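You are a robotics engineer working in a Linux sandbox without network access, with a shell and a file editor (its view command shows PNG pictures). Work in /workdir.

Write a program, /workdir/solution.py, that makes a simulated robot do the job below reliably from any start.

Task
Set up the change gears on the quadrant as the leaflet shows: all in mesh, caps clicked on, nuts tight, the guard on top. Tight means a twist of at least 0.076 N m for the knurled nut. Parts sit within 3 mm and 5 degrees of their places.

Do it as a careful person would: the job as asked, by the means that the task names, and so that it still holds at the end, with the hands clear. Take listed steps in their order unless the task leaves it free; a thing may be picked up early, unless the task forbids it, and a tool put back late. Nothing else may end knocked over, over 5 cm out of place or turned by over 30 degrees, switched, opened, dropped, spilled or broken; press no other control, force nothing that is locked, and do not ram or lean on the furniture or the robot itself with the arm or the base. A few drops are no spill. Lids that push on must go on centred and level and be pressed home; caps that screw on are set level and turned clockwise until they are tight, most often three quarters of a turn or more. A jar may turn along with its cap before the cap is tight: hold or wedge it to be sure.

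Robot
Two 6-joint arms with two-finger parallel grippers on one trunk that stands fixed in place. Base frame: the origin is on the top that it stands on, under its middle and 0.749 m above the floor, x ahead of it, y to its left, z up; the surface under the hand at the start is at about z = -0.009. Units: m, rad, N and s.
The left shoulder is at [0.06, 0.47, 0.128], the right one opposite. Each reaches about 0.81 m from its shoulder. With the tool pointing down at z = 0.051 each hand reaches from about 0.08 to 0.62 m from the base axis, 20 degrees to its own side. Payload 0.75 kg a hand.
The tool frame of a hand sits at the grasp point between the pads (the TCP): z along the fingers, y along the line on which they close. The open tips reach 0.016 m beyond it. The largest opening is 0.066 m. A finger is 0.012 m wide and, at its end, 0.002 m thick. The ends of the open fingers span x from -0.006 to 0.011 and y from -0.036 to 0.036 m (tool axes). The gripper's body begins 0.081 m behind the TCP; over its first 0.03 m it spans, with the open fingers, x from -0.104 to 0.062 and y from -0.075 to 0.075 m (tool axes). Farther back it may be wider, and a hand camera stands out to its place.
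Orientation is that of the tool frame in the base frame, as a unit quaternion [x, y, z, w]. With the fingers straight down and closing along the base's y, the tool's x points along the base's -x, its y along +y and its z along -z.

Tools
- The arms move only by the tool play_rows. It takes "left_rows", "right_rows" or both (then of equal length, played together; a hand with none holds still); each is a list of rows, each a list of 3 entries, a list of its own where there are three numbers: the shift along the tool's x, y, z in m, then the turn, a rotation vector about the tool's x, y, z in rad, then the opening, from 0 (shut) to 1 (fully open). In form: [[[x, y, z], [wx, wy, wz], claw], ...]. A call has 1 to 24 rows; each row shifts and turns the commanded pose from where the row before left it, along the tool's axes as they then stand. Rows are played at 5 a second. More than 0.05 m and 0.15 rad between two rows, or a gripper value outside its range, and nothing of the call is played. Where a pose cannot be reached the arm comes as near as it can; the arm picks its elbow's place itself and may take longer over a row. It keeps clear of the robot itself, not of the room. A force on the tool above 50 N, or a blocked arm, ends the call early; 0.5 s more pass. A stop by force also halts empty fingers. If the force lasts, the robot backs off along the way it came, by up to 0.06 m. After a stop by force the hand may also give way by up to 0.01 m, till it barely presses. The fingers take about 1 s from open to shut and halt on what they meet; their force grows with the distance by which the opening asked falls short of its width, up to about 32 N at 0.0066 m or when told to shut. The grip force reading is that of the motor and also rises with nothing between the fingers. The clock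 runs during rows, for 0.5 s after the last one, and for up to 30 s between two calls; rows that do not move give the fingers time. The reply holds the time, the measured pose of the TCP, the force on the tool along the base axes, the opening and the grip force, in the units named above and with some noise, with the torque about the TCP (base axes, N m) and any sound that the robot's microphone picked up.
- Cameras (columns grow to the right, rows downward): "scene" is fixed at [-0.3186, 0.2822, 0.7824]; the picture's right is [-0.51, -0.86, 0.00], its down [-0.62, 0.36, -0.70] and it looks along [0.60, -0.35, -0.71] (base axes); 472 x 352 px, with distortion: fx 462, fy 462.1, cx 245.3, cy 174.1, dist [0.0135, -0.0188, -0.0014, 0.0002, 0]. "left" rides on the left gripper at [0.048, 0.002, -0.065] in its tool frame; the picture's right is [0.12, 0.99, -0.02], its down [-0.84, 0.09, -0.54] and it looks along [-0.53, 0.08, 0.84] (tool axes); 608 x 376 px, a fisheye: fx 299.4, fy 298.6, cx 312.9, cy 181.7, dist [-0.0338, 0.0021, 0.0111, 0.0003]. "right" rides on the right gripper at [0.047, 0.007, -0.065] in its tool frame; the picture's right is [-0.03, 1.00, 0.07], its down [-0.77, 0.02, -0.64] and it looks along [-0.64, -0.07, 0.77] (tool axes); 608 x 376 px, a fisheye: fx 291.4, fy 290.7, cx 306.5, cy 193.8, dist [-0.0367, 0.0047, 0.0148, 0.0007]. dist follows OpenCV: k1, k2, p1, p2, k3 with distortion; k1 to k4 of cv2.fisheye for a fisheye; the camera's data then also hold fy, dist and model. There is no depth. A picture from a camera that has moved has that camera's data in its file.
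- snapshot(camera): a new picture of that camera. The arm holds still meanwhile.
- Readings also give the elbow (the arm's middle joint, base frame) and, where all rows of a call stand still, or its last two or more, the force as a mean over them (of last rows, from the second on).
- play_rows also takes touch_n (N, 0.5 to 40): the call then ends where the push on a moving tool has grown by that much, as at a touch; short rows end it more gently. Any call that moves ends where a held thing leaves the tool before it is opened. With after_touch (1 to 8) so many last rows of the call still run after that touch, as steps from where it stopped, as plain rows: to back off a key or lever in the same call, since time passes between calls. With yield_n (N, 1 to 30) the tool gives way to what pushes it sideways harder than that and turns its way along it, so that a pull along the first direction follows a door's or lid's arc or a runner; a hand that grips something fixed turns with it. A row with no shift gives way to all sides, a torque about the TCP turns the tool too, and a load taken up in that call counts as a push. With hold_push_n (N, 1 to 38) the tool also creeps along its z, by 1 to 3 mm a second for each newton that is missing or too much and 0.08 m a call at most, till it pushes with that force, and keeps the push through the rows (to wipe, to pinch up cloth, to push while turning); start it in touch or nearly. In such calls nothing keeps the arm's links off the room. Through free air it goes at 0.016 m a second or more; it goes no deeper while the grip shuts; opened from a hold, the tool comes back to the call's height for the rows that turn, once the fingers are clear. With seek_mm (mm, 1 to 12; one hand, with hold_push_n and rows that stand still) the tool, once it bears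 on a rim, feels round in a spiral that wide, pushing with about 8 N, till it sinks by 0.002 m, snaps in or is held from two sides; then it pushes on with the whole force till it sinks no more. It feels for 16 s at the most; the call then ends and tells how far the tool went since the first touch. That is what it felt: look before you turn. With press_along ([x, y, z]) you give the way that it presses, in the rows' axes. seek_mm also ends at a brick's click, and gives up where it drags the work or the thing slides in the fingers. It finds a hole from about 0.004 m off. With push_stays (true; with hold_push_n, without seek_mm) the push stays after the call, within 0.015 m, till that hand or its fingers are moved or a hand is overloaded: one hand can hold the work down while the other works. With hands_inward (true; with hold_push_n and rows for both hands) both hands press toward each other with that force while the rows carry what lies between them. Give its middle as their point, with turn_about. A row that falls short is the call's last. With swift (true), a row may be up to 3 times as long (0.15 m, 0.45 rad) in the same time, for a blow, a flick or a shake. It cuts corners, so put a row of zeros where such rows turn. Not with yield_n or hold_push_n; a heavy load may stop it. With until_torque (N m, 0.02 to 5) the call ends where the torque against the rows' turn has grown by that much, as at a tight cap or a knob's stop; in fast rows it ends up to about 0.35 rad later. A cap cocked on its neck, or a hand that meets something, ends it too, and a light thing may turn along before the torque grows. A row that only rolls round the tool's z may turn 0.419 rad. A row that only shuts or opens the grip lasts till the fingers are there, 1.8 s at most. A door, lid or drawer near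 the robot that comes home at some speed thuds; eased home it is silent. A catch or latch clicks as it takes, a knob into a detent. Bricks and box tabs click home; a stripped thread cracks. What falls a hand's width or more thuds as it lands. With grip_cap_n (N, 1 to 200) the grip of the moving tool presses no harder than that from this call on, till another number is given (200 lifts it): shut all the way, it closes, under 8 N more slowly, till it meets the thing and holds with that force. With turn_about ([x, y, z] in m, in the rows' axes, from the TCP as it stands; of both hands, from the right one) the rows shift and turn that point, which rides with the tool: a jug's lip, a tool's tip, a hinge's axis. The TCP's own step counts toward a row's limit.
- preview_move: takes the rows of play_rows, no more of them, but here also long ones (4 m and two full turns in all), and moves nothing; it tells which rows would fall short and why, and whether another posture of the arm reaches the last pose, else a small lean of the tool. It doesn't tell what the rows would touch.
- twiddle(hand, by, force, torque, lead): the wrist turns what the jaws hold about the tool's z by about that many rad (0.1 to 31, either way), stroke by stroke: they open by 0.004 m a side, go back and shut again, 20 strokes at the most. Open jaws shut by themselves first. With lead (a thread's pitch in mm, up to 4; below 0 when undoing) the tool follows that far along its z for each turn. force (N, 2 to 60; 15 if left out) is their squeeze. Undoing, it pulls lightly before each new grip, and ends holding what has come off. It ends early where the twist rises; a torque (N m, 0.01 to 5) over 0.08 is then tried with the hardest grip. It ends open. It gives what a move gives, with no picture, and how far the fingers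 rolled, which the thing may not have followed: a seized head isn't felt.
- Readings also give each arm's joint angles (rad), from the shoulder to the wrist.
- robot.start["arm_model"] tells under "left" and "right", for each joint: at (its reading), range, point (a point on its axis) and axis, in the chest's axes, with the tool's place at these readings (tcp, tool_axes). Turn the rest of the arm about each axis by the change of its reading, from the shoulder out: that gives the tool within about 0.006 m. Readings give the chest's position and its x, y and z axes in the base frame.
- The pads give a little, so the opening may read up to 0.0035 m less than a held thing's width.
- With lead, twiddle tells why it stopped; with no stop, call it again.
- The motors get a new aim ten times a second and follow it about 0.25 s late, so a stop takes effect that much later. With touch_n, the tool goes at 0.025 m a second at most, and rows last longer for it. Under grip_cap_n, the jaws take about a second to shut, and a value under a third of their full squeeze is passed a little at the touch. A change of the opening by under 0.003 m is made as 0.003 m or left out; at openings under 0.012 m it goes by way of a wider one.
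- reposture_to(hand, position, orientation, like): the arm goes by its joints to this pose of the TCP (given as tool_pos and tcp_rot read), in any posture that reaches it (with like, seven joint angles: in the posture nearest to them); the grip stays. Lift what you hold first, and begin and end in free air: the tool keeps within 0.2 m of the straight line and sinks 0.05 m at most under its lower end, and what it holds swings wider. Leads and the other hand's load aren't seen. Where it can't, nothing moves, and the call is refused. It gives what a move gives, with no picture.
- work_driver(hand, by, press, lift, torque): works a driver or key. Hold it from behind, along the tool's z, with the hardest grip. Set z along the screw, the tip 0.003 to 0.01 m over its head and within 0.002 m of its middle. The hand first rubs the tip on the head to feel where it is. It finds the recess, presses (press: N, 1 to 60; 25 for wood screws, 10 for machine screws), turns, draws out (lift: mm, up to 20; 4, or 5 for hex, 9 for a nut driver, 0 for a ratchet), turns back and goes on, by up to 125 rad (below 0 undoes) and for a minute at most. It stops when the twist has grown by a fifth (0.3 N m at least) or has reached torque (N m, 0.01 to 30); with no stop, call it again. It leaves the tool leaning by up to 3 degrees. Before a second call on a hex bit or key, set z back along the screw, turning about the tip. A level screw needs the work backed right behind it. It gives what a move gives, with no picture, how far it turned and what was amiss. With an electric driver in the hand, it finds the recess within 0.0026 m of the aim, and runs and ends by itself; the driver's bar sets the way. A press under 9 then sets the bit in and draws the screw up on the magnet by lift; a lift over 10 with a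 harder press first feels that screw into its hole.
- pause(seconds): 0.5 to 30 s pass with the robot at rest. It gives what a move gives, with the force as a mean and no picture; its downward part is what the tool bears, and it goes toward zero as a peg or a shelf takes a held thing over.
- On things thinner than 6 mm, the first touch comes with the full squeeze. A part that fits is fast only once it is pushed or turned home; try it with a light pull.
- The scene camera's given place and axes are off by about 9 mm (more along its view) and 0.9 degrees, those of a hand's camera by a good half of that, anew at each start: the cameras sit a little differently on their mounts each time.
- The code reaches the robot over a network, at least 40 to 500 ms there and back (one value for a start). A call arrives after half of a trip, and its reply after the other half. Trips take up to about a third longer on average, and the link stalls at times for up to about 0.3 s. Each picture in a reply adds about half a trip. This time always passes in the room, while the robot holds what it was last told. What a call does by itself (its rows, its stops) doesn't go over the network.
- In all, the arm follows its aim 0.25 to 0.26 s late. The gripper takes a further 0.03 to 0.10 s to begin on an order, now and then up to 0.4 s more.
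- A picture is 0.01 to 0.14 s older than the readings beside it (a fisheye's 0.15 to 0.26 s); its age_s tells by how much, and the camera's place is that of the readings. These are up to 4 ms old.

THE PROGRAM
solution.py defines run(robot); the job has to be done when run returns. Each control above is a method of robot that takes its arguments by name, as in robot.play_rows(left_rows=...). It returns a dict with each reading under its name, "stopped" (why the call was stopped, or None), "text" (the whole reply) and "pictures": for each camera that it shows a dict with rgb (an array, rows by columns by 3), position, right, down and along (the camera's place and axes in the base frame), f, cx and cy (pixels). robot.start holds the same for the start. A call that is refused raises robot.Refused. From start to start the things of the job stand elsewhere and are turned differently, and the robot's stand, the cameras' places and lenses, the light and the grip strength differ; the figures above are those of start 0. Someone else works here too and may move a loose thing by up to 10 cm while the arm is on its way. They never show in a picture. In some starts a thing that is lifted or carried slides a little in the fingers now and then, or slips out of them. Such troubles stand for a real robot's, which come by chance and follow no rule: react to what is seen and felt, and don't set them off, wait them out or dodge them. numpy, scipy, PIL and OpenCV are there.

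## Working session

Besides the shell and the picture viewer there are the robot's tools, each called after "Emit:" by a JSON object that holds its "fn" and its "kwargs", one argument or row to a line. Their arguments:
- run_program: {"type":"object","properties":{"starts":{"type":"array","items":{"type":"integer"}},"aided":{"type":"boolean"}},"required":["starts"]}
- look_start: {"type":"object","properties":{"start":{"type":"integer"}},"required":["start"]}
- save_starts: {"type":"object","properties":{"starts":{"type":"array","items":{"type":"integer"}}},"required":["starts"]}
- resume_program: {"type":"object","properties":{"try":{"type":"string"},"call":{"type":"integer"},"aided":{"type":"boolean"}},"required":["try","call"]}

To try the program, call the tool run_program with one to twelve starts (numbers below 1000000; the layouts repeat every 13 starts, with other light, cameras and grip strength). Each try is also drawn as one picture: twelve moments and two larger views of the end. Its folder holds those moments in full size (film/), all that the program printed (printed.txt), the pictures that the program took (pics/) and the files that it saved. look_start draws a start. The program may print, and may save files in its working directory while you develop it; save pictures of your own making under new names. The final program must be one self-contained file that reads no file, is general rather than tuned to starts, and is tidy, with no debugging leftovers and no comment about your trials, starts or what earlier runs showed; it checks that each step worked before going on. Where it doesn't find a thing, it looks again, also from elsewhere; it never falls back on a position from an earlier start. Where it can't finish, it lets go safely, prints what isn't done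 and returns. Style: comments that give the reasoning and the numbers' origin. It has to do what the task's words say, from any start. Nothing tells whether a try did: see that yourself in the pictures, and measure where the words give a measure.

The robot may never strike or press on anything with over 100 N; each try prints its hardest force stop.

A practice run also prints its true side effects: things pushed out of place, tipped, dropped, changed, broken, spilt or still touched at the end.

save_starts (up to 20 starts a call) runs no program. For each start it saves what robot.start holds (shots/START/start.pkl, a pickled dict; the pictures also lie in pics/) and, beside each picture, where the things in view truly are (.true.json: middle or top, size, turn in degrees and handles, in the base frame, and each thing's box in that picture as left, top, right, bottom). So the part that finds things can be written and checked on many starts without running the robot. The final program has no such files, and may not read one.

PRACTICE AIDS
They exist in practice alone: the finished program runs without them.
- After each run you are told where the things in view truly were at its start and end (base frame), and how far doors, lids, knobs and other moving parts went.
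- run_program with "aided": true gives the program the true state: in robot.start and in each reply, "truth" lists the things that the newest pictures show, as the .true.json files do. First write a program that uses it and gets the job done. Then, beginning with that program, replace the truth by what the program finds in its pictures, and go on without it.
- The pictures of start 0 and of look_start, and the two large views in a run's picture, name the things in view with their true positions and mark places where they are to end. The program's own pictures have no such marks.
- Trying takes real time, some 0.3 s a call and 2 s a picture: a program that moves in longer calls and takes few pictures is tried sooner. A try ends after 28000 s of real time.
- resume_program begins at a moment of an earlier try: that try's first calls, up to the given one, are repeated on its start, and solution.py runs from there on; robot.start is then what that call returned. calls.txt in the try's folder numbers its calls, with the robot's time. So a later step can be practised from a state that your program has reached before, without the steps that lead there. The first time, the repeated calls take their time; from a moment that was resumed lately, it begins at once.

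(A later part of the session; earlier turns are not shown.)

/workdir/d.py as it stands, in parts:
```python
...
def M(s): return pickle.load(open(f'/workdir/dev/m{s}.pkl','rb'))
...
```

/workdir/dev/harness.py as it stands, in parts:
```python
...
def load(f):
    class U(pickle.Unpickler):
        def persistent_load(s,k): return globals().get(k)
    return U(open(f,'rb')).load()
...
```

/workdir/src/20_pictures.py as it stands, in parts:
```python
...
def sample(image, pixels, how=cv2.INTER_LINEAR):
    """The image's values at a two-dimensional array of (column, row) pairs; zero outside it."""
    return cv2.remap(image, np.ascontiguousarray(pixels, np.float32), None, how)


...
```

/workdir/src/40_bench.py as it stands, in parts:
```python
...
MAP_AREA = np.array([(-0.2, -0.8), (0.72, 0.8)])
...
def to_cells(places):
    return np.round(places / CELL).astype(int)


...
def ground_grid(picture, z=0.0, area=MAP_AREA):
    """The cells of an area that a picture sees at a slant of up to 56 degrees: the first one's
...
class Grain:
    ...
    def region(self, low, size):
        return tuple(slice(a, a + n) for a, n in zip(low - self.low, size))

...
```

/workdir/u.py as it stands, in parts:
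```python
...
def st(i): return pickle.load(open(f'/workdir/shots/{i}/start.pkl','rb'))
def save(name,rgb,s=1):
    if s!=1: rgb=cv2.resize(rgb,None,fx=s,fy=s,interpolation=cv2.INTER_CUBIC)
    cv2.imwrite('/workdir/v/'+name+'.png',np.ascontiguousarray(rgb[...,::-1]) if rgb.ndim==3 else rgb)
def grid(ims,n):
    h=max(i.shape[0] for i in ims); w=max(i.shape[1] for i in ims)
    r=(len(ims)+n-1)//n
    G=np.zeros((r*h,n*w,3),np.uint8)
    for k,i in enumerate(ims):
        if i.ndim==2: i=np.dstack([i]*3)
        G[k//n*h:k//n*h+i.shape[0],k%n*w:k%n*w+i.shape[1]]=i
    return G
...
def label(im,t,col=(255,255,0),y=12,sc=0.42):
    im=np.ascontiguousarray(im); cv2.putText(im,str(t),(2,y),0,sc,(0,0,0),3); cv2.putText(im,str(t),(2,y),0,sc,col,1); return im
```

```bash
cd /workdir && cat src/60_* src/70_*
```

```text
# ------------------------------------------------------------------------------------------------
# Finding things. Colours change with the light and the metal parts mirror the room, so things are
# known by their edges.
# ------------------------------------------------------------------------------------------------

def freedom(aside=5 * MM, up=0.0, tilt=0.0, yaw=0.0, size=0.0):
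    """How far a fit may be expected to change a pose, and the size."""
    return np.array([aside, aside, up, tilt, tilt, yaw, size]) + 1e-7


def fit(thing, shots, spread, reaches=(4, 2, 1.5), others=()):
    """Moves a thing till its edges lie on those in the shots; gives the share of them that do."""
    start, size = thing.pose, thing.size
    for reach in reaches:
        views = [Edges(shot, thing, [shot.hand, *others], reach) for shot in shots]
        for tolerance in (reach / 2, reach / 3, reach / 3):
            matrix = np.diag(spread ** -2)
            vector = matrix @ np.r_[step_between(start, thing.pose), thing.size - size]
            for edges in views:
                levers = edges.points() - thing.pose[:3, 3]
                sums = edges.sums(np.dstack([motion_of(levers), levers / thing.size]), tolerance)
                matrix, vector = matrix + sums[0], vector + sums[1]
            step = -np.linalg.solve(matrix, vector)
            thing.pose, thing.size = nudged(thing.pose, step[:6]), thing.size + step[6]
    agreement = np.concatenate([edges.agreement() for edges in views] + [np.zeros(10)])
    return agreement.mean()


def shifts(reach, axes=np.eye(3)[:2], step=0.5 * MM):
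    """A grid of shifts along some axes."""
    row = np.arange(-reach, reach + step / 2, step)
    return np.array(list(itertools.product(row, repeat=len(axes)))) @ axes


def seek(thing, shots, steps, turns=(0.0,), others=()):
    """Moves a thing by that of the steps, and turns it about its axis by that of the turns, with
    which its edges show best."""
    start, scores = thing.pose, np.zeros((len(turns), len(steps)))
    for row, angle in zip(scores, turns):
        thing.pose, count = start @ turn(z=angle), 10
        for shot in shots:
            points, normals = thing.outline(shot, [shot.hand, *others])
            if len(points):
                pixels = shot.project(points)[:, None] + steps @ shot.flow(points).transpose(0, 2, 1)
                row += np.einsum("nkd,nd->k", sample(shot.edges, pixels), doubled(normals))
                count += len(points)
        row /= count
    best_turn, best_step = np.unravel_index(scores.argmax(), scores.shape)
    thing.pose = shift(*steps[best_step]) @ start @ turn(z=turns[best_turn])
    return scores.max()


def tooth_turns(kind):
    """Turns that cover one pitch of a wheel's teeth."""
    return np.arange(-3, 3) / 6 * 2 * np.pi / kind.teeth if kind.teeth else [0.0]


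class EdgeMap:
    """The edges that many shots agree on at one height over the bench, on the cells of the map."""

    def __init__(self, shots, z, smoothing, area=MAP_AREA):
        self.low, high = to_cells(area)
        total = np.zeros((*(high - self.low), 2), np.float32)
        weights = np.full(total.shape[:2], 0.1, np.float32)
        for shot in shots:
            if abs(shot.eye[:2] - np.clip(shot.eye[:2], *area)).max() > 1.3 * (shot.eye[2] - z):
                continue
            low, pixels, weight = ground_grid(shot, z, area)
            weight *= sample(shot.clear, pixels, cv2.INTER_NEAREST)
            edges = edge_field(sample(shot.rgb, pixels), smoothing / CELL, 3)
            (i, j), (rows, columns) = low - self.low, weight.shape
            total[i:i + rows, j:j + columns] += edges * weight[..., None]
            weights[i:i + rows, j:j + columns] += weight
        self.image = total / weights[..., None]

    def scan(self, edges, size, yaw=0.0, coarse=1):
        """How well edges fit at each place (every coarse-th cell), up to 1."""
        image = cv2.resize(self.image, None, fx=1 / coarse, fy=1 / coarse,
                           interpolation=cv2.INTER_AREA)
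        cells = to_cells(apply(turn(z=yaw), edges[:, :3])[:, :2] * size / coarse)
        normals = apply(turn(z=yaw + np.pi / 2), edges[:, 3:])[:, 1::-1]
        half = abs(cells).max()
        stencil = np.zeros((2 * half + 1, 2 * half + 1, 2), np.float32)
        np.add.at(stencil, tuple(cells.T + half), doubled(normals) / len(edges))
        return blur(sum(cv2.filter2D(image[..., k], -1, stencil[..., k],
                                     borderType=cv2.BORDER_CONSTANT) for k in (0, 1)), 0.6)

    def peaks(self, scores, count, coarse=1):
        """The places of the best scores, 16 mm apart at least, each with its score."""
        for _ in range(count):
            _, best, _, spot = cv2.minMaxLoc(scores)
            cv2.circle(scores, spot, 20 // coarse, 0, -1)
            yield best, (self.low + (np.array(spot[::-1]) + 0.5) * coarse - 0.5) * CELL


def facing(thing, shots, count):
    """The nearest shots that show a thing's top, from no flatter than 56 degrees off upright."""
    top = thing.point([0, 0, getattr(thing.shape, "height", 0)])
    shown = [shot for shot in shots if sample(shot.clear, shot.project(top)[None, None]).all()
             and shot.eye[2] - top[2] > np.cos(56 * DEG) * norm(shot.eye - top)]
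    return sorted(shown, key=lambda shot: norm(shot.eye - top))[:count]


ROUND = np.arange(360) * DEG


def spun(thing, spots):
    """Where spots of a thing come to lie for each degree that it turns about its axis."""
    flat = np.exp(1j * ROUND)[:, None] * (spots[:, 0] + 1j * spots[:, 1])
    return thing.point(np.dstack([flat.real, flat.imag, np.broadcast_to(spots[:, 2], flat.shape)]))


def contrast_round(thing, shots, edges, inside, others, measure):
    """For each degree that a thing turns, the mean measure of the contrast (a logarithm for each
    colour) across some edges of it, from their side that faces the points inside to the other."""
    points, ahead, inside = (spun(thing, spots) for spots in
                             (edges[:, :3], edges[:, :3] + 1e-5 * edges[:, 3:], inside))
    total, weights = np.zeros(360), np.full(360, 1e-3)
    for shot in shots:
        pixels = shot.project(points)
        across = (shot.project(ahead) - pixels)[..., ::-1] * [-1, 1]
        across *= np.sign(((pixels - shot.project(inside)) * across).sum(2, keepdims=True))
        across *= 1.2 / (norm(across, axis=2, keepdims=True) + 1e-12)
        light = np.log(np.float32(shot.rgb) + 20)
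        contrast = sample(light, pixels + across) - sample(light, pixels - across)
        weight = shot.in_lens(pixels, 2) * (0.1 / norm(shot.eye - thing.pose[:3, 3])) ** 2
        for other in {shot.hand, *others} - {thing}:
            weight *= ~other.hides(shot.eye, points.reshape(-1, 3)).reshape(weight.shape)
        total += (weight * measure(contrast)).sum(1)
        weights += weight.sum(1)
    return total / (weights + 0.2 * weights.max())


def keyway_signs(part, shots, others):
    """A keyway shows by its three walls and by the break in the edge of the bore."""
    def strength(edges):
        return contrast_round(part, shots, edges, edges[:, :3] * [0, 0, 1], others,
                              lambda contrast: np.tanh(norm(contrast, axis=2) / 0.5))

    signs = strength(keyway()) - 0.5 * strength(circle(BORE, WHEEL_HEIGHT, span=(-0.2, 0.2)))
    if part.shape is BLACK:
        # Black on black hardly shows, but the wheel's white number lies a quarter turn on.
        signs += strength(np.vstack([circle(diameter, WHEEL_HEIGHT, span=(-112 * DEG, -68 * DEG))
                                     for diameter in range(19, 31)]))
    return signs


def key_signs(sleeve, shots, others):
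    """A sleeve's key is black: darker than what is round it, above all in red."""
    edges = key_edges()
    core = edges[:, :3] * [0, 0, 1] + [(KEY_REACH - 1.2) * MM, 0, 0]
    barrel = Thing(Shape([Ring(0, BARREL + 0.3, 0, SLEEVE_HEIGHT)], [edges]), sleeve.pose, sleeve.size)
    return contrast_round(sleeve, shots, edges, core, [barrel, *others],
                          lambda contrast: np.tanh(contrast[..., 0] / 0.3))


def turn_to_key(part, shots, others=(), doubt=np.inf):
    """Turns a part's model till its key or keyway is where the shots show it; doubt is how far
    off it may be. Gives by how much that direction stands out from all others."""
    signs = (key_signs if part.shape is SLEEVE else keyway_signs)(part, shots, others)
    signs -= 0.1 * np.minimum(1, (wrap(ROUND) / doubt) ** 2)
    signs = gaussian_filter1d(signs, 2, mode="wrap")
    best = signs.argmax()
    pitch = 2 * np.pi / (part.shape.teeth or 360)
    part.pose = part.pose @ turn(z=round(ROUND[best] / pitch) * pitch)
    return signs[best] - np.roll(signs, -best)[30:-30].max()


def find_quadrant(shots):
    edges = EdgeMap(shots, RIM[0, 2], 1.3 * MM)
    (_, place), yaw, size = max(
        ((next(edges.peaks(edges.scan(RIM, size, yaw, 4), 1, 4)), yaw, size)
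         for yaw in np.arange(-60, 61, 3) * DEG for size in (0.95, 1.0, 1.05)),
        key=lambda found: found[0][0])
    quadrant = Thing(QUADRANT, shift(*place) @ turn(z=yaw), size)
    near = sorted(shots, key=lambda shot: norm(shot.eye[:2] - place))[:16]
    if fit(quadrant, near, freedom(yaw=0.1, size=0.03), (10, 6, 3, 2, 1.5)) < 0.5:
        raise Trouble("the quadrant isn't to be seen")
    return quadrant


def apart(one, other):
    """The distance between two things' axes."""
    return norm(one.pose[:2, 3] - other.pose[:2, 3])


def find_parts(shots, size, area=MAP_AREA, level=0.0, tries=4):
    """The parts that stand upright at a level within an area, the clearest first. Each kind's top
    face proposes places, its whole shape is fitted there, and the best fit takes the place."""
    edge_maps, found = {}, []
    for kind, count in STOCK.items():
        z = kind.face[0][0, 2]
        if z not in edge_maps:
            # At the wheels' height the teeth are blurred away.
            smoothing = 1.3 * MM if z == WHEEL_HEIGHT * MM else 0.7 * MM
            edge_maps[z] = EdgeMap(shots, level + z * size, smoothing, area)
        scores = np.min([edge_maps[z].scan(edges, size) for edges in kind.face], 0)
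        for score, place in edge_maps[z].peaks(scores, count + tries):
            part = Thing(kind, shift(*place, level), size)
            near = facing(part, shots, 5)
            if score > 0.15 and near:
                part.sk=seek(part, near, shifts((3 if kind.teeth else 1) * MM), tooth_turns(kind))
                part.clarity = fit(part, near, freedom(yaw=0.1 * bool(kind.teeth)), (1.5, 1.5))
                part.sc=score
                found.append(part)
    parts = []
    for part in sorted(found, key=lambda part: -part.clarity):
        if all(apart(part, other) > 0.8 * (part.shape.radius + other.shape.radius) for other in parts):
            parts.append(part); part.rivals=[p for p in found if p is not part and apart(p,part)<0.8*(p.shape.radius+part.shape.radius)]
    return parts


# ------------------------------------------------------------------------------------------------
# Moving an arm
# ------------------------------------------------------------------------------------------------

FULL_GAP = 0.066
FAST, GENTLE, SLOW = 0.03, 0.015, 0.004     # m a row; a row lasts 0.2 s
TURN_LEVER = 0.24                           # a turn counts as a shift at this radius
# The joints' ranges, less room for the motors to lead them; an elbow that is straighter than this
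# follows its aim poorly.
JOINT_LOW = np.array([-2.9, -1.7, 0.5, -0.8, 0.35, -2.85])
JOINT_HIGH = np.array([2.9, 1.17, 3.0, 0.8, 2.15, 2.85])


def lag(q, sense):
    """By how much the joints come to rest off their aims after running in this sense (1 or -1
    each): they sag and they stick, the shoulder the more the farther out the hand is."""
    lever = UPPER_ARM * np.sin(q[1] + CRANK) + FOREARM * np.sin(q[1] + q[2])
    sag = np.array([0, 41 * lever - 5, 5.5, 0, 3.4, 0])
    friction = np.array([2.6, 23 * lever + 2, 7, 3, 3.7, 3])
    return (sag - sense * friction) / 1000


class Arm:
    """One arm. q are its joints' readings and aim is what its motors were last told."""

    def __init__(self, robot, side):
        self.robot, self.side = robot, side
        self.calibration = Calibration(side, robot.start)
        self.play = np.zeros(len(PLAY_SPREAD))
        self.heard = ""
        self.note(robot.start)
        # At the start the hand is told to point straight down and has sagged at the shoulder.
        sagged = np.clip(self.q[[1, 2, 4]].sum() - np.pi, 0, 0.03)
        self.aim = inverse(side, shift(*forward(side, self.q - sagged * np.array(
            [0, 0.65, 0.1, 0, 0.25, 0]))[:3, 3]) @ DOWN)
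        self.bias = np.zeros(6)
        self.opening = FULL_GAP

    def note(self, reply):
        self.q = read_joints(self.side, reply)
        self.gap = reply[self.side + "_finger_gap"]
        self.reply = reply

    @property
    def pose(self):
        return self.calibration.hand(self.q, self.play)

    def joints(self, pose):
        return self.calibration.joints(pose, self.play)

    def reaches(self, pose):
        q = self.joints(pose)
        return bool(np.all((JOINT_LOW < q) & (q < JOINT_HIGH)))

    def rows(self, aims, start):
        poses = [forward(self.side, q) for q in (start, *aims)]
        steps = [inv(old) @ new for old, new in zip(poses, poses[1:])]
        return {self.side + "_rows": [[step[:3, 3].tolist(), rotvec(step).tolist(),
                                       float(np.clip(self.opening / FULL_GAP, 0, 1))]
                                      for step in steps]}

    def run(self, aims, **options):
        """Tells the motors these aims, one a row. False if the robot cut that short."""
        for first in range(0, len(aims), 24):
            some = aims[first:first + 24]
            self.note(self.robot.play_rows(**self.rows(some, self.aim), **options))
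            if self.reply["stopped"] or "out of reach" in self.reply["text"]:
                self.aim = self.q   # the robot goes on from where it stands
                return False
            self.aim = some[-1]
        return True

    def way(self, start, end, shares):
        """Joint angles at these shares of a way that swings round the shoulder, and along which
        the hand's height and its distance from the shoulder change evenly."""
        ends = [forward(self.side, q)[:3, 3] - shoulder(self.side) for q in (start, end)]
        first, last = np.array([(bearing(place), norm(place[:2]), place[2]) for place in ends])
        aims = []
        for share in shares:
            pose = forward(self.side, start + share * (end - start))
            angle, out, up = first + share * (last - first)
            pose[:3, 3] = shoulder(self.side) + [out * np.cos(angle), out * np.sin(angle), up]
            aims.append(inverse(self.side, pose))
        return aims

    def length(self, start, end):
        poses = [forward(self.side, q) for q in self.way(start, end, np.linspace(0, 1, 7))]
        steps = np.array([step_between(old, new) for old, new in zip(poses, poses[1:])])
        return 6 * (norm(steps.reshape(-1, 2, 3), axis=2) * [1, TURN_LEVER]).max()

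    def glide(self, aim, stride, **options):
        """Leads the aim there, speeding up and slowing down over two rows, and lets the arm come
        to rest. Jerks would shift the play in its joints."""
        ramp = [0.25, 0.65] if stride > SLOW else []
        speeds = ramp + [1] * max(1, int(self.length(self.aim, aim) / stride + 1 - 2 * sum(ramp)))
        speeds += ramp[::-1] + [0]
        return self.run(self.way(self.aim, aim, np.cumsum(speeds) / sum(speeds)), **options)

    def move(self, pose, stride=FAST, free=True):
        """Moves the hand to a pose of the bench frame. In free air, what the joints end up short
        of it is remembered and made up for in the next move."""
        goal = self.joints(pose)
        sense = np.clip((goal - self.q) / 0.012, -1, 1)
        done = self.glide(goal - lag(goal, sense) + self.bias, stride)
        if free and not done:
            raise Trouble(f"the {self.side} arm was held up: {self.reply['stopped'] or 'out of reach'}")
        if free:
            self.bias = np.clip(self.bias + 0.5 * (goal - self.q), -0.04, 0.04)
        return done

    def miss(self, pose):
        """The step that would bring the fingertips to where they are at this pose of the hand."""
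        tips = shift(z=TIP_Z)
        return step_between(self.pose @ tips, pose @ tips)

    def settle(self, pose, aside=0.6 * MM, up=1.5 * MM):
        """Moves slowly to a pose in free air, and again while the sticky joints leave it off."""
        for _ in range(7):
            self.move(pose, SLOW)
            miss = self.miss(pose)
            if norm(miss[:2]) < aside and abs(miss[2]) < up and norm(miss[3:]) < 0.8 * DEG:
                break
        say('  settle',_,miss*1000)

    def has_room(self, poses):
        """Whether the robot would let the hand pass through these poses, clear of its own body."""
        stations = [self.aim] + [self.joints(pose) for pose in poses]
        aims = [aim for start, end in zip(stations, stations[1:]) for aim in self.way(
            start, end, np.linspace(0, 1, int(self.length(start, end) / 0.15) + 2)[1:])]
        return "short" not in self.robot.preview_move(**self.rows(aims, self.aim))["text"]

    def set_fingers(self, opening, **options):
        self.opening = opening
        self.run([self.aim] * 3, **options)

    def shoot(self):
        data = self.robot.snapshot(camera=self.side)["pictures"][self.side]
        return Shot(data, self.calibration, self.q, self.gap, self.play)
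```

```bash
cd /workdir && cat src/80_* dev/harness.py mk tr d.py rep.py /tmp/e.py
```

```text
# ------------------------------------------------------------------------------------------------
# What stands where, and how the hands get about among it
# ------------------------------------------------------------------------------------------------

# Where the right hand looks from (x and y in cm) and which way (degrees); the left mirrors it.
# Together they see nearly all of the bench within reach from two sides or more.
SURVEY = [(44, -40, 30), (44, -48, 60), (36, -60, 90), (36, -48, 90), (36, -36, 90), (36, -32, 120),
          (28, -12, 150), (8, -16, 180), (0, -20, 210), (12, -28, 90), (16, -12, 90), (40, -12, 60),
          (30, -4, 90), (38, -8, 30), (40, -18, 10), (27, -6, -10), (16, -16, 30), (4, -16, -30),
          (22, -33, -50), (36, -50, -120), (32, -56, -120), (36, -52, -60)]
SURVEY_HEIGHTS = 0.185, 0.15


def upright_hand(x, y, z, yaw):
    return shift(x, y, z) @ turn(z=yaw) @ DOWN


def rest_pose(side):
    return upright_hand(0.35, -0.53 * SIDE[side], 0.18, -0.2 * SIDE[side])


def hand_balls(arm, gap):
    """Balls that fill the hand, as rows of their middle in the tool frame and their radius."""
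    finger = [(0.5, 1, 14.5, 1.5), (8.5, 1, 14.5, 1.5), (0, 2, 10, 3), (8, 2, 10, 3), (2, 4, 2, 8),
              (0, 8, -14, 14), (0, 14, -42, 26)]
    balls = [(x, sense * (gap / 2 / MM + out), z, radius)
             for x, out, z, radius in finger for sense in (1, -1)]
    balls += [(x, y, -101, 20) for x in (-88, -45, 0, 45) for y in (-58, -20, 20, 58)]
    return np.vstack([np.array(balls) * MM, [*arm.calibration.mount[:3, 3], 24 * MM]])


def gaps_between(pose, balls, columns):
    """The sideways and the upward gap from each column (x, y, radius, top) to each ball."""
    middles = apply(pose, balls[:, :3])
    return (norm(middles[:, None, :2] - columns[:, :2], axis=2) - columns[:, 2] - balls[:, 3:],
            middles[:, 2:] - columns[:, 3] - balls[:, 3:])


def columns_of(thing):
    """Upright columns that enclose a thing, as rows of x, y, radius and top."""
    rings = [(*ring.middle, ring.levels[1], ring.outer) for ring in thing.shape.solids
             if isinstance(ring, Ring)]
    if thing.shape is QUADRANT:
        rings += [np.array([x, y, PLATE_TOP + 5 * (abs(x) > 30 and abs(y) > 110), 14]) * MM
                  for x in np.linspace(-38, 38, 5) for y in np.linspace(-114, 114, 17)]
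    elif thing.shape is GUARD:
        rings += [np.array([x, y, 3, 13]) * MM for x in (-24, 0, 24) for y in np.linspace(-109, 109, 15)]
    elif thing.shape.teeth:
        rings = [(0, 0, thing.shape.height, thing.shape.radius)]
    rings = np.array(rings)
    tops = thing.point(rings[:, :3])
    return np.c_[tops[:, :2], rings[:, 3] * thing.size, tops[:, 2]]


class Workshop:
    """The two arms and what is known of the bench."""

    def __init__(self, robot):
        self.arms = [Arm(robot, side) for side in SIDE]
        self.grain = self.quadrant = self.clutter = None
        self.loose, self.fitted = [], []
        self.shots = []

    @property
    def size(self):
        return self.quadrant.size

    def tour(self):
        """Takes the survey's pictures, well above everything on the bench."""
        for arm in self.arms:
            arm.set_fingers(FULL_GAP)
            arm.move(rest_pose(arm.side))
        shots = []
        for arm in self.arms:
            for (x, y, yaw), z in zip(SURVEY, itertools.cycle(SURVEY_HEIGHTS)):
                pose = upright_hand(x / 100, y / 100 * SIDE[arm.side], z, yaw * DEG * SIDE[arm.side])
                if arm.has_room([pose]):
                    arm.move(pose)
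                    shots.append(arm.shoot())
            arm.move(rest_pose(arm.side))
        return shots

    def survey(self):
        self.shots = self.tour()
        self.grain = map_bench(self.shots, FULL_GAP)
        self.quadrant = find_quadrant(self.shots)
        self.loose = find_parts(self.shots, self.size)

    def look(self, arm, *held):
        """A new picture from a hand, which also corrects where the hand is held to be."""
        shot = arm.shoot()
        shot.clear = shot.mask_without([shot.hand, self.quadrant, *held])
        shot.doubt = shot.locate(self.grain, self.quadrant, [*self.fitted, *held])
        arm.play = shot.play
        return shot

    def columns(self, but=()):
        return np.vstack([columns_of(thing) for thing in [self.quadrant, *self.loose, *self.fitted]
                          if thing not in but])

    def route(self, arm, pose, balls):
        """The stations of a way up, across and down that clears everything by 15 mm."""
        ends = arm.pose, pose
        level = [shift(z=max(ends[0][2, 3], ends[1][2, 3]) - end[2, 3]) @ end for end in ends]
        columns, rise = self.columns(), 0.0
        for q in arm.way(*map(arm.joints, level), np.linspace(0, 1, 60)):
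            aside, up = gaps_between(arm.calibration.hand(q, arm.play), balls, columns)
            rise = max(rise, 20 * MM - up[aside < 15 * MM].min(initial=1))
        first, second = (shift(z=rise) @ end for end in level)
        return ([first] * int(first[2, 3] > ends[0][2, 3] + MM) + [second]
                + [pose] * int(second[2, 3] > pose[2, 3] + 0.1 * MM))

    def travel(self, arm, pose, load=np.zeros((0, 4))):
        for station in self.route(arm, pose, np.vstack([hand_balls(arm, arm.gap), load])):
            arm.move(station)


# ======================= development harness (not part of the final program) =======================
import pickle, time, os, sys, glob, traceback
np.set_printoptions(suppress=True,linewidth=200,precision=2)
class Proxy:
    def __init__(s,robot,n0=0): s.r=robot; s.n=n0; s.start=robot.start; s.Refused=robot.Refused; s.log=[]; s.t=robot.start['time_s']; s.truth=robot.start.get('truth')
    def __getattr__(s,name):
        f=getattr(s.r,name)
        def call(**kw):
            s.n+=1
            r=f(**kw); s.t=r.get('time_s',s.t); s.truth=r.get('truth')
            extra=[l for l in r['text'].split('\n') if not l.startswith(('left_','right_','chest','time','left joints','right joints','stops so far','every row','picture'))]
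            if extra and name!='snapshot': say(' !',name,' / '.join(extra)[:90 if name=='preview_move' else 400])
            s.log.append((s.n,name,kw,{k:v for k,v in r.items() if k not in('pictures','text')}))
            return r
        return call
def say(*a):
    with open('trace.txt','a') as f: print(PX.n,*[round(x,2) if isinstance(x,(float,np.floating)) else x for x in a],file=f)
def _names(): return {id(v):k for k,v in globals().items() if isinstance(v,Shape) or (isinstance(v,type) and v.__module__==Shape.__module__)}
def dump(obj,f,light=False):
    N=_names()
    class P(pickle.Pickler):
        def persistent_id(s,o): return 'PX' if o is PX else N.get(id(o))
        def reducer_override(s,o):
            if isinstance(o,Picture): return object.__new__,(type(o),),{k:v for k,v in o.__dict__.items() if k not in (('edges','rgb','clear') if light else ('edges',))}
            return NotImplemented
    with open(f,'wb') as h: P(h).dump(obj)
def load(f):
    class U(pickle.Unpickler):
        def persistent_load(s,k): return globals().get(k)
    return U(open(f,'rb')).load()
def checkpoint(w,tag=''): dump(w,'ck%d.pkl'%PX.n); say('CHECKPOINT',tag,'t=%.0f'%PX.t)
REC=[]
def record(shot,tag,*things):
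    REC.append((PX.n,shot.n,tag,shot,[Thing(t.shape,t.pose.copy(),t.size) for t in things]))
_shoot=Arm.shoot
def _sh(self):
    x=_shoot(self); x.n=PX.n; x.truth=PX.truth; return x
Arm.shoot=_sh
def run(robot):
    global PX
    PX=Proxy(robot,RESUME[1] if RESUME else 0); t=time.time()
    try:
        w=load(glob.glob('/workdir/runs/%s*/ck%d.pkl'%RESUME)[0]) if RESUME else None
        main(PX,w)
    except Exception: say(traceback.format_exc()); print(traceback.format_exc()[-900:])
    finally:
        pickle.dump(PX.log,open('log.pkl','wb')); dump(REC,'rec.pkl',True); print('calls',PX.n,'real %.0f cpu %.0f'%(time.time()-t,time.process_time()))
#!/bin/bash
# usage: mk experiment.py [run call]
cd /workdir; (cat src/[0-9]*.py dev/harness.py; if [ -n "$2" ]; then echo "RESUME=('$2',$3)"; else echo RESUME=None; fi; cat $1) > solution.py; python -m py_compile solution.py
#!/bin/bash
cat /workdir/runs/$(printf %03d $1)_start${2:-*}/trace.txt | sed 's/  */ /g; s/\[ /[/g; s/ \]/]/g'
# development helper: loads the program's sections and the recorded pictures
import sys,time,glob; sys.path.insert(0,'/workdir')
from u import *
for _f in sorted(glob.glob('/workdir/src/[0-9]*.py')): exec(compile(open(_f).read(),_f,'exec'))
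np.set_printoptions(suppress=True,linewidth=200,precision=2)
def shots7(s,n=7):
    L=logs(n,s); cal={k:Calibration(k,L[0]['r']) for k in SIDE}; S=[]
    for e in L:
        if e['kind']=='snap' and e['cam']!='scene':
            k=e['hand']; x=Shot(e['r']['pictures'][k],cal[k],read_joints(k,e['last']),e['last'][k+'_finger_gap'],np.zeros(12)); x.tag=e['tag']; x.e={a:b for a,b in e.items() if a!='r'}; S.append(x)
    return cal,S,L
def g8(im,k=127): return np.uint8(np.clip(128+im*k,0,255))
def M(s): return pickle.load(open(f'/workdir/dev/m{s}.pkl','rb'))
def ortho(x,c,z,w,h,res,yaw=0):
    v,u=np.mgrid[:h,:w]; P=apply(shift(c[0],c[1],z)@turn(z=yaw),np.stack([-(v-(h-1)/2)*res,-(u-(w-1)/2)*res,0*u],-1))
    px=x.project(P); return sample(x.rgb,px,cv2.INTER_CUBIC),sample(x.clear,px,cv2.INTER_NEAREST)
def lookat(x,p,half,n=220,things=(),others=()):
    # upright pinhole crop aimed at p
    d=p-x.eye; D=norm(d); d/=D; r=np.cross(d,[0,0,1.]); r/=norm(r); dn=np.cross(d,r)
    v,u=(np.mgrid[:n,:n]-(n-1)/2)*2*half/n
    im=sample(x.rgb,x.project(p+u[...,None]*r+v[...,None]*dn),cv2.INTER_CUBIC)
    for t in things:
        for P in t.outline(x,[x.hand,*others])[0]:
            e=P-x.eye; e=e*D/(e@d); cv2.circle(im,tuple(int(round((a*n/2/half+(n-1)/2)*16)) for a in (e@r,e@dn)),6,(0,255,255),-1,cv2.LINE_AA,4)
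    return im
KN={'red change wheel':RED,'keyed sleeve':SLEEVE,'spacing collar':COLLAR,'knurled nut':NUT,'black change wheel':BLACK,'gold change wheel':GOLD,'green change wheel':GREEN,'silver change wheel':SILVER,'blue change wheel':BLUE,'retaining cap':CAP,'gear guard':GUARD}
def rzmap(items,R,Z,step=0.1):
    # mean edge contrast over circles (r,z) about given axes; and flank contrast
    rs=np.arange(0,R,step); zs=np.arange(*Z,step); A=np.zeros((2,len(zs),len(rs))); N=np.zeros((2,len(zs),len(rs)))+1e-3
    for T,x in items:
        f=np.float32(x.rgb); gx=cv2.Scharr(f,-1,1,0)/32; gy=cv2.Scharr(f,-1,0,1)/32
        def ev(P,t):
            px=x.project(T.point(P*MM)); d=x.project(T.point(P*MM+t*1e-5))-px; d/=norm(d,axis=-1,keepdims=True)+1e-12
            g=norm(sample(gx,px,cv2.INTER_CUBIC)*d[...,1:]-sample(gy,px,cv2.INTER_CUBIC)*d[...,:1],axis=2)/1.7; m=sample(x.clear,px,0); return g/(g+20)*m,m
        r,z=np.meshgrid(rs,zs)
        for a in np.arange(0,6.28,0.26):
            g,m=ev(np.dstack([r*np.cos(a),r*np.sin(a),z]),np.array([-np.sin(a),np.cos(a),0])); A[0]+=g; N[0]+=m
        e=T.local(x.eye)/MM
        if norm(e[:2])>0.6*(e[2]-Z[1]):
          for sg in (1,-1):
            a=bearing(e)+sg*np.arccos(r/norm(e[:2])); g,m=ev(np.dstack([r*np.cos(a),r*np.sin(a),z]),np.array([0,0,1.])); A[1]+=g; N[1]+=m
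    A/=N; out=[]
    for a in A:
        im=cv2.applyColorMap(np.uint8(255*(a-a.min())/(a.max()-a.min()+1e-9))[::-1],cv2.COLORMAP_TURBO)[...,::-1]; out.append(im)
    a=A[0]; pk=(a==cv2.dilate(a,np.ones((9,9))))&(a>a.min()+0.45*(a.max()-a.min()))
    return np.hstack(out),sorted([(round(2*rs[j],1),round(zs[i],1),round(a[i,j],2)) for i,j in zip(*np.nonzero(pk))],key=lambda t:-t[2])[:5]
exec(open('/workdir/dev/harness.py').read()); PX=None
def series(n,side,aim):
    A=forward(side,aim); R=[]
    for k,name,kw,r in log(n):
        if name=='play_rows' and side+'_rows' in kw:
            for p,w,g in kw[side+'_rows']: A=A@shift(*p)@turn(*w)
            q=read_joints(side,r); J=jacobian(lambda x:forward(side,x),q)
            R.append((k,r['time_s'],inverse(side,A),q,-J.T@np.r_[r[side+'_wrist_force'],r[side+'_torque']]))
            if r['stopped']: A=forward(side,q)
    return [np.array(x) for x in zip(*R)]
def recs(n,start=''):
    d=glob.glob('/workdir/runs/%03d_start%s'%(n,start if start!='' else '*'))[0]; R=load(d+'/rec.pkl')
    k=[int(l.split()[0]) for l in open(d+'/calls.txt') if 'snapshot' in l]; F=sorted([f for f in glob.glob(d+'/pics/*.png') if '/000_' not in f],key=lambda f:int(f.split('/')[-1].split('_')[0]))
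    own=[e[0] for e in pickle.load(open(d+'/log.pkl','rb')) if e[1]=='snapshot']; P=dict(zip(own[::-1],F[::-1]))
    for r in R:
        if r[1] in P and not hasattr(r[3],'rgb'): r[3].rgb=np.ascontiguousarray(cv2.imread(P[r[1]])[...,::-1]); r[3].clear=np.ones((376,608),np.uint8)
    return R
def show(R,half=.03,n=250,cols=7,name='a',dots=True):
    save(name,grid([label(lookat(x,T[0].point([0,0,getattr(T[0].shape,'height',0)/3]),half or T[0].shape.radius+.012,n,T if dots else (),T),'%d %s'%(k,tag)) for _,k,tag,x,T in R],min(cols,len(R))))
def rep(f,*pairs):
    import glob
    f=glob.glob('/workdir/src/'+f+'*')[0]; s=open(f).read()
    for a,b in zip(pairs[::2],pairs[1::2]):
        assert s.count(a)==1,(s.count(a),a)
        s=s.replace(a,b)
    open(f,'w').write(s)
def cut(f,a,b,new):
    import glob
    f=glob.glob('/workdir/src/'+f+'*')[0]; s=open(f).read()
    assert s.count(a)==1,(s.count(a),a)
    i=s.index(a); j=s.index(b,i+1) if b else len(s)
    open(f,'w').write(s[:i]+new+s[j:])
def st(arm): return 'gap %.2f gf %.1f F'%(arm.gap*1000,arm.reply[arm.side+'_grasp_force']),arm.reply.get(arm.side+'_mean force',arm.reply[arm.side+'_wrist_force'])
def inhand(w,arm,part,grip,tag):
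    part.pose=arm.pose@grip; x=w.look(arm,part); part.pose=x.hand.pose@grip
    a=fit(part,[x],freedom(.002,.0005,.03),(4,2,1.5),w.fitted); g=inv(x.hand.pose)@part.pose; say(tag,'fit',a,'doubt',x.doubt*1000,'grip',step_between(grip,g)*1000); record(x,tag,part); return g
def main(robot,w):
    arm=w.arms[1]; w.loose=w.loose[:17]
    for k,part in enumerate([p for p in w.loose if p.shape is SLEEVE]):
        turn_to_key(part,facing(part,w.shots,6))
        h=bearing(part.pose[:2,3]-shoulder('right')[:2])
        def gp(): return upright_hand(*part.pose[:2,3],0.007+TIP_Z,h+wrap(yaw_of(part.pose)-h,np.pi))@shift(x=-.003)
        w.travel(arm,shift(z=.035)@gp()); x=w.look(arm)
        seek(part,[x],shifts(.002)); a=fit(part,[x],freedom()); m=turn_to_key(part,[x]+facing(part,w.shots,5)); record(x,'close',part); say('close',a,m,yaw_of(part.pose)/DEG)
        if a<.45: continue
        w.loose.remove(part); arm.opening=.034
        arm.move(shift(z=.022)@gp(),GENTLE); arm.settle(gp()); p0=arm.pose
        arm.set_fingers(0); say('shut',*st(arm),step_between(p0,arm.pose)*1000); grip=inv(arm.pose)@part.pose
        inhand(w,arm,part,grip,'shut')
        seat=shift(*w.quadrant.point(np.r_[STUDS[k],PLATE_TOP]*MM)); top=(STUD_TOPS[k]-PLATE_TOP)*MM*w.size
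        seat=seat@turn(z=1.0-yaw_of(inv(grip)@DOWN))
        w.travel(arm,shift(z=top+.02)@seat@inv(grip),np.array([[0,0,.02,.011]]))
        grip=inhand(w,arm,part,grip,'above')
        arm.settle(shift(z=top+.003)@seat@inv(grip))
        grip=inhand(w,arm,part,grip,'hover')
        arm.settle(shift(z=top+.003)@seat@inv(grip))
        for z in (top-.003,top-.008,top-.016,.006,-.003):
            arm.move(shift(z=z)@seat@inv(grip),SLOW,False); e=step_between(seat,arm.pose@grip); say('z',z*1000,e*1000,*st(arm))
            if e[2]>z+.006: break
        grip=inhand(w,arm,part,grip,'seated')
        arm.set_fingers(.03); arm.move(shift(z=.03)@arm.pose,GENTLE); x=w.look(arm); part.pose=seat; a=fit(part,[x],freedom(.0003,.003)); m=turn_to_key(part,[x]); say('left',a,m,step_between(seat,part.pose)*1000); record(x,'left',part); w.fitted.append(part)
        checkpoint(w)
```

View /workdir/start0/pics/000_scene.png

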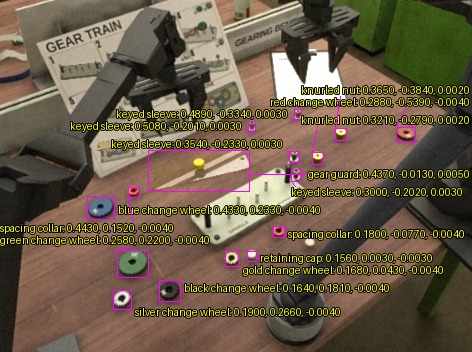

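```bash
cd /workdir && cat u.py && ls runs runs/008_start2 runs/010_start2 && ./tr 10 | head -70
```

```text
import pickle, json, numpy as np, cv2
def st(i): return pickle.load(open(f'/workdir/shots/{i}/start.pkl','rb'))
def save(name,rgb,s=1):
    if s!=1: rgb=cv2.resize(rgb,None,fx=s,fy=s,interpolation=cv2.INTER_CUBIC)
    cv2.imwrite('/workdir/v/'+name+'.png',np.ascontiguousarray(rgb[...,::-1]) if rgb.ndim==3 else rgb)
def grid(ims,n):
    h=max(i.shape[0] for i in ims); w=max(i.shape[1] for i in ims)
    r=(len(ims)+n-1)//n
    G=np.zeros((r*h,n*w,3),np.uint8)
    for k,i in enumerate(ims):
        if i.ndim==2: i=np.dstack([i]*3)
        G[k//n*h:k//n*h+i.shape[0],k%n*w:k%n*w+i.shape[1]]=i
    return G
def truth(i):
    out={}
    for c in ('scene','left','right'):
        for t in json.load(open(f'/workdir/shots/{i}/pics/000_{c}.true.json'))['things']:
            out[(t['name'],tuple(t.get('centre',t.get('top'))))]=t
    return sorted(out.values(),key=lambda t:t['name'])
import glob
def log(n):
    return pickle.load(open(glob.glob(f'/workdir/runs/{n:03d}_*/log.pkl')[0],'rb'))
def logs(n,s):
    return pickle.load(open(f'/workdir/runs/{n:03d}_start{s}/log.pkl','rb'))
def label(im,t,col=(255,255,0),y=12,sc=0.42):
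    im=np.ascontiguousarray(im); cv2.putText(im,str(t),(2,y),0,sc,(0,0,0),3); cv2.putText(im,str(t),(2,y),0,sc,col,1); return im
runs:
002_start10
003_start0
004_start0
006_start5
007_start0
007_start1
007_start5
007_start9
008_start2
009_start2
010_start2

runs/008_start2:
calls.txt
ck138.pkl
film
film.png
log.pkl
pics
printed.txt
rec.pkl
solution.py
trace.txt

runs/010_start2:
calls.txt
ck172.pkl
ck205.pkl
ck235.pkl
ck263.pkl
film
film.png
log.pkl
pics
printed.txt
rec.pkl
solution.py
trace.txt
141 close 0.64 0.41 178.0
149 settle 6 [-6.17 0.95 -2.56 -9.12 7.64 34.85]
150 shut gap 12.20 gf 32.8 F [4.55, 1.59, 7.5] [-19.31 5.93 -5.16 -20.21 23.82 110.67]
151 shut fit 0.12 doubt 0.09 grip [0.14 0.25 0.04 -1.64 -12.05 0.11]
155 above fit 0.26 doubt 0.1 grip [-0.52 -0.29 -0. 12.14 -5.13 0.34]
162 settle 6 [-0.51 1.37 0.75 5.73 3.19 0.8]
163 hover fit 0.16 doubt 0.09 grip [0.38 -0.42 -0.02 18.21 -5.19 0.49]
166 settle 2 [0.15 -0.41 -0.54 -2.79 0.02 3.39]
167 z 27.06 [0.51 2.33 32.62 12.69 -3.24 -3.9] gap 12.20 gf 32.8 F [-1.2, -4.7, 1.0]
168 z 22.06 [0.48 2.48 29.32 13.51 -3.93 -3.92] gap 12.20 gf 33.0 F [-2.9, -5.5, 6.4]
169 seated fit 0.14 doubt 0.1 grip [0.25 -0.05 0.01 6.93 -3.99 -0.01]
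172 left 0.27 0.02 [0.09 0.02 1.12 -0. 0. -1047.2]
172 CHECKPOINT t=221
175 close 0.62 0.42 152.0
183 settle 6 [0.32 -0.02 0.54 0.58 -2.59 -3.02]
184 shut gap 12.50 gf 32.5 F [3.48, 4.87, -1.17] [0.58 -0.54 0.19 1.85 1.77 -6.31]
185 shut fit 0.46 doubt 0.08 grip [-0.29 -0.18 0.25 -1.63 -0.28 -0.]
189 above fit 0.55 doubt 0.1 grip [-0.11 -0.09 -0.16 -8.18 -7.43 -0.02]
194 settle 4 [0.23 0.05 -0.31 0.57 -1.77 0.62]
195 hover fit 0.54 doubt 0.09 grip [-0.15 0.22 0.12 -12.35 -2.39 -0.14]
196 settle 0 [0.46 0.05 -0.2 -0.3 6.42 2.3]
197 z 28.03 [-0.95 1.86 29.86 8.19 -4.8 -2.56] gap 12.50 gf 33.1 F [1.0, 1.0, 4.1]
198 z 23.03 [-0.77 1.35 24.39 5.19 -0.19 4.09] gap 12.50 gf 33.4 F [0.0, 1.2, 3.5]
199 z 15.03 [-0.29 0.15 14.82 0.9 -0.31 1.52] gap 12.50 gf 33.2 F [0.3, 0.8, 3.1]
200 z 6.0 [-0.27 -0.03 6.35 3.64 -1.49 -2.01] gap 12.50 gf 33.1 F [1.8, 1.1, 4.0]
201 z -3.0 [-0.03 0.08 0.7 0.68 -0.22 -5.28] gap 12.50 gf 33.2 F [-0.7, -2.3, 8.3]
202 seated fit 0.43 doubt 0.08 grip [-0.21 0.22 0.22 -18.67 -0.6 -0.26]
205 left 0.65 0.08 [0.3 0.18 -1.27 0. 0. 52.36]
205 CHECKPOINT t=271
209 close 0.62 0.3 -91.0
211 settle 0 [0.09 -0.12 -0.84 0.73 0.87 1.33]
212 shut gap 12.50 gf 32.4 F [0.83, 0.7, 4.36] [0.35 0.1 -0.39 1.18 -3.07 1.53]
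213 shut fit 0.59 doubt 0.12 grip [-0.27 -0.33 0.3 2.75 3.39 -0.01]
217 above fit 0.57 doubt 0.1 grip [-0.09 -0.17 -0.13 -5.53 -0.55 0.]
223 settle 5 [0.17 -0.36 -0.21 -1. 2.14 -0.02]
224 hover fit 0.56 doubt 0.08 grip [-0.02 -0.1 -0.03 5.22 -1.53 0.]
226 settle 1 [0.19 -0.51 -0.07 -2.23 1.54 -1.86]
227 z 28.03 [-0.28 -0.32 26.72 -4.38 1.24 1.3] gap 12.50 gf 33.2 F [-1.3, -2.1, 0.8]
228 z 23.03 [-0.15 0.29 25.61 -3.62 0.56 2.16] gap 12.50 gf 32.8 F [-0.3, 0.0, 2.9]
229 z 15.03 [0.02 -0.16 13.3 -1.15 0.08 1.12] gap 12.50 gf 32.6 F [-1.5, 0.0, 2.4]
230 z 6.0 [-0.24 -0.14 4.43 -4.55 1.48 1.38] gap 12.50 gf 32.9 F [1.6, 2.3, 2.0]
231 z -3.0 [0.05 0.33 0.1 -0.76 -0.07 1.53] gap 12.50 gf 33.2 F [1.1, 2.4, 13.0]
232 seated fit 0.52 doubt 0.07 grip [0.05 0.06 0.15 -10.43 18.24 -0.12]
235 left 0.63 0.15 [0.17 0.2 -0.82 0. -0. 52.36]
235 CHECKPOINT t=319
239 close 0.64 0.13 -174.0
242 settle 1 [0.02 0.46 -0.28 -0.37 0.32 -2.93]
243 shut gap 12.20 gf 32.2 F [-1.8, -4.74, -0.5] [-0.83 0.13 0.15 0.19 3.64 1.81]
244 shut fit 0.55 doubt 0.14 grip [-0.41 -0.21 -0.12 -3.29 6.99 0.]
248 above fit 0.53 doubt 0.08 grip [0.9 -0.27 -0.11 2.44 54.45 -0.23]
252 settle 3 [0.09 -0.24 -0.08 -0.96 0.41 0.89]
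253 hover fit 0.52 doubt 0.08 grip [0.05 -0.02 -0.01 1.84 4.33 -0.08]
254 settle 0 [0.14 -0.43 -0.3 2.83 0.07 -0.46]
255 z 27.06 [-0.91 -1.04 28.84 0.41 -1.28 -0.39] gap 12.20 gf 32.6 F [-0.2, -0.5, 2.0]
256 z 22.06 [-0.16 0.13 24.15 3.81 -3.2 -0.21] gap 12.20 gf 32.9 F [-0.3, 0.0, 3.3]
257 z 14.06 [0.2 -0.59 15.58 5.93 -4.27 -1.7] gap 12.20 gf 33.2 F [0.7, 1.1, 4.0]
258 z 6.0 [0.2 -0.51 8.68 5.15 -3.89 -1.17] gap 12.20 gf 32.6 F [0.8, 0.3, 3.3]
259 z -3.0 [-0.16 -0.54 -0.19 3.49 -2.9 -5.56] gap 12.20 gf 32.8 F [0.7, -1.7, 6.4]
260 seated fit 0.54 doubt 0.06 grip [-0.46 -0.11 -0.12 6.4 12.5 -0.33]
263 left 0.65 0.08 [0.21 -0.01 -1.1 0. -0. 2338.74]
263 CHECKPOINT t=362
```

```bash
cd /workdir && cat > /tmp/a.py <<'E'
from u import *
save('a',grid([label(st(i)['pictures']['scene']['rgb'][:300].copy(),i) for i in (13,14,15,16,17,18,19,20,21,22,23,24)],4))
print(pickle.load(open('dev/plates.pkl','rb')))
E
PYTHONPATH=$PYTHONPATH:/workdir python /tmp/a.py
```

```text
{0: (array([[ 9.93214103e-01, -1.16300242e-01, -4.73001540e-11,
         2.76968738e-01],
       [ 1.16300242e-01,  9.93214103e-01,  5.01400108e-11,
        -6.24376046e-02],
       [ 4.11478845e-11, -5.53007852e-11,  1.00000000e+00,
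         1.25816578e-02],
       [ 0.00000000e+00,  0.00000000e+00,  0.00000000e+00,
         1.00000000e+00]]), np.float64(1.0007493316733145)), 1: (array([[ 9.66931983e-01, -2.55034389e-01, -6.02116585e-11,
         2.43963555e-01],
       [ 2.55034389e-01,  9.66931983e-01,  3.30414922e-11,
        -7.08905314e-02],
       [ 4.97938616e-11, -4.73049191e-11,  1.00000000e+00,
         1.19786427e-02],
       [ 0.00000000e+00,  0.00000000e+00,  0.00000000e+00,
         1.00000000e+00]]), np.float64(0.9653614225548517)), 5: (array([[ 9.98455836e-01,  5.55512653e-02, -2.38510882e-11,
         2.67471551e-01],
       [-5.55512653e-02,  9.98455836e-01, -6.37590614e-11,
         4.99060798e-02],
       [ 2.02723617e-11,  6.49855651e-11,  1.00000000e+00,
         1.25686710e-02],
       [ 0.00000000e+00,  0.00000000e+00,  0.00000000e+00,
         1.00000000e+00]]), np.float64(1.0018930429737127)), 9: (array([[ 9.89105943e-01,  1.47205414e-01, -3.52825397e-11,
         2.59849337e-01],
       [-1.47205414e-01,  9.89105943e-01, -2.27387209e-13,
        -2.86740157e-02],
       [ 3.48646971e-11,  5.41869092e-12,  1.00000000e+00,
         1.23899965e-02],
       [ 0.00000000e+00,  0.00000000e+00,  0.00000000e+00,
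         1.00000000e+00]]), np.float64(0.9864319423417546))}
```

View /workdir/v/a.png

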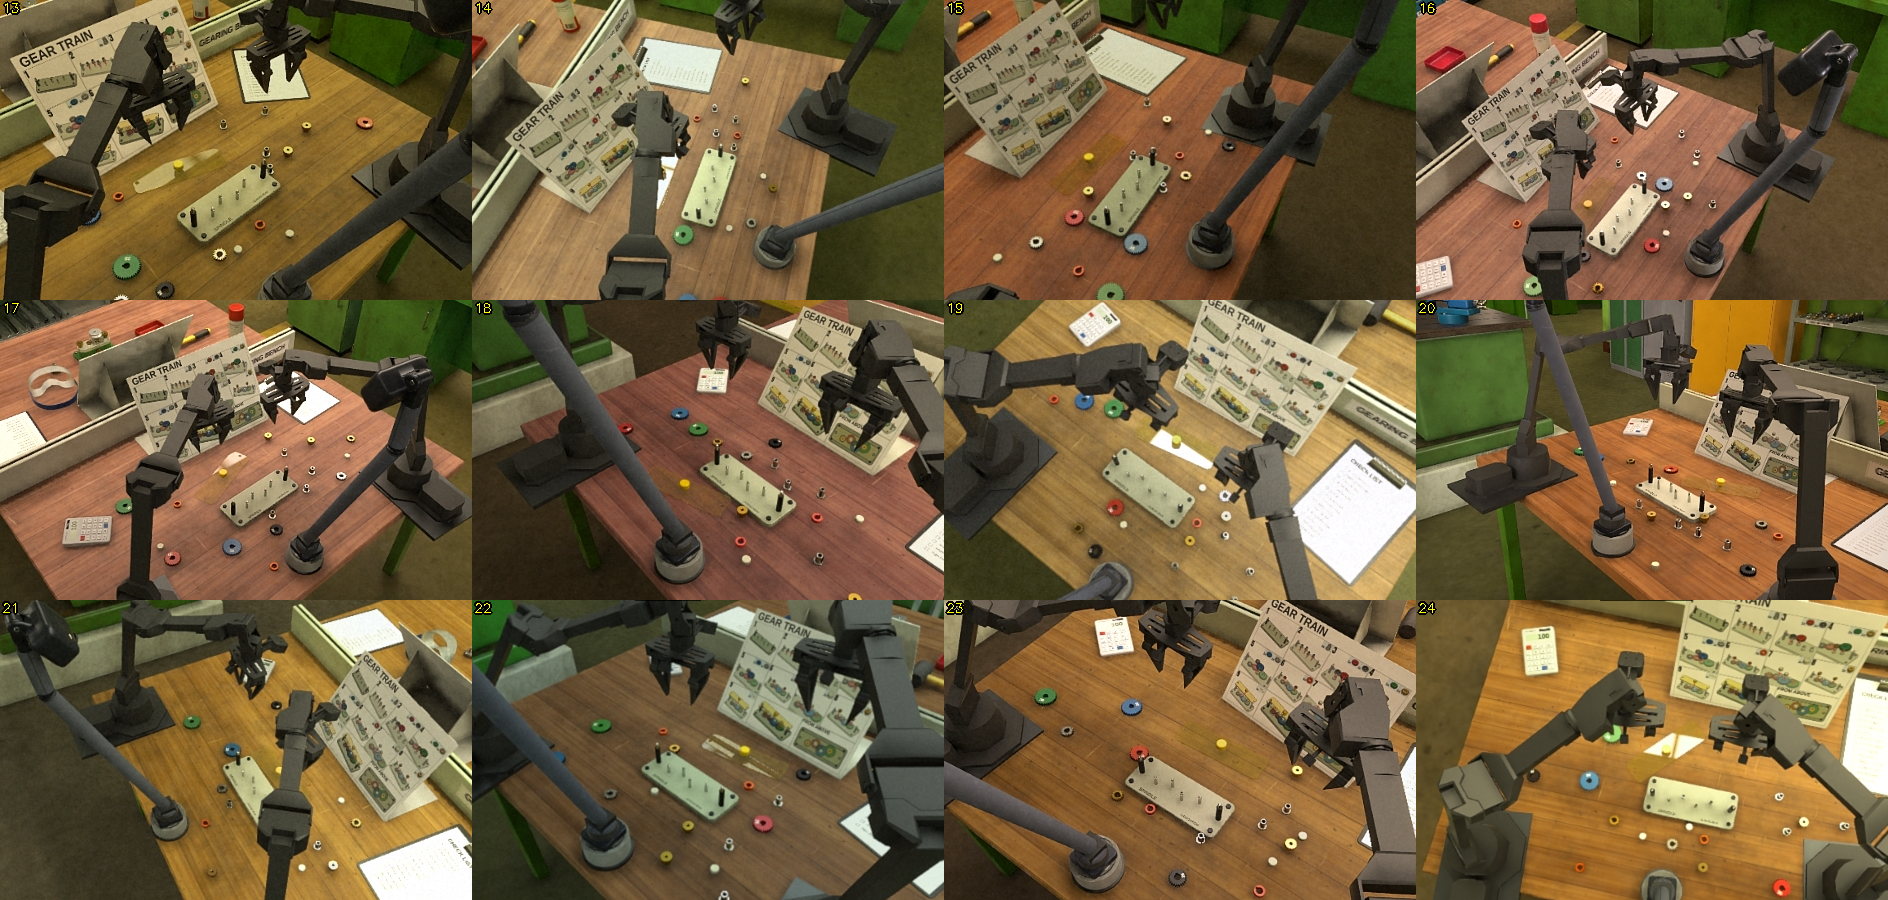

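```bash
cd /workdir && cat > /tmp/a.py <<'E'
exec(open('d.py').read())
ims=[]
for s in (0,1,5,9):
    cal,S,G=M(s)
    low,high=to_cells(MAP_AREA); seen=np.zeros(high-low,np.float32); col=np.zeros((*(high-low),3),np.float32)
    for x in S:
        l,px,wt=ground_grid(x); wt*=sample(x.clear,px,0); r=G.region(l,wt.shape); seen[r]+=wt; col[r]+=sample(x.rgb,px)*wt[...,None]
    col/=seen[...,None]+1e-6
    f=np.clip(G.weight/(seen+1e-6),0,1)
    im=np.dstack([f*255]*3); im[seen==0]=(0,0,120); im[(seen>0)&(G.weight==0)]=(160,0,0)
    ims+=[cv2.resize(np.uint8(a[::-1,::-1]),None,fx=.33,fy=.33,interpolation=cv2.INTER_AREA) for a in (col,im)]
save('a',grid(ims,2))
E
python /tmp/a.py
```

```text
(no output)
```

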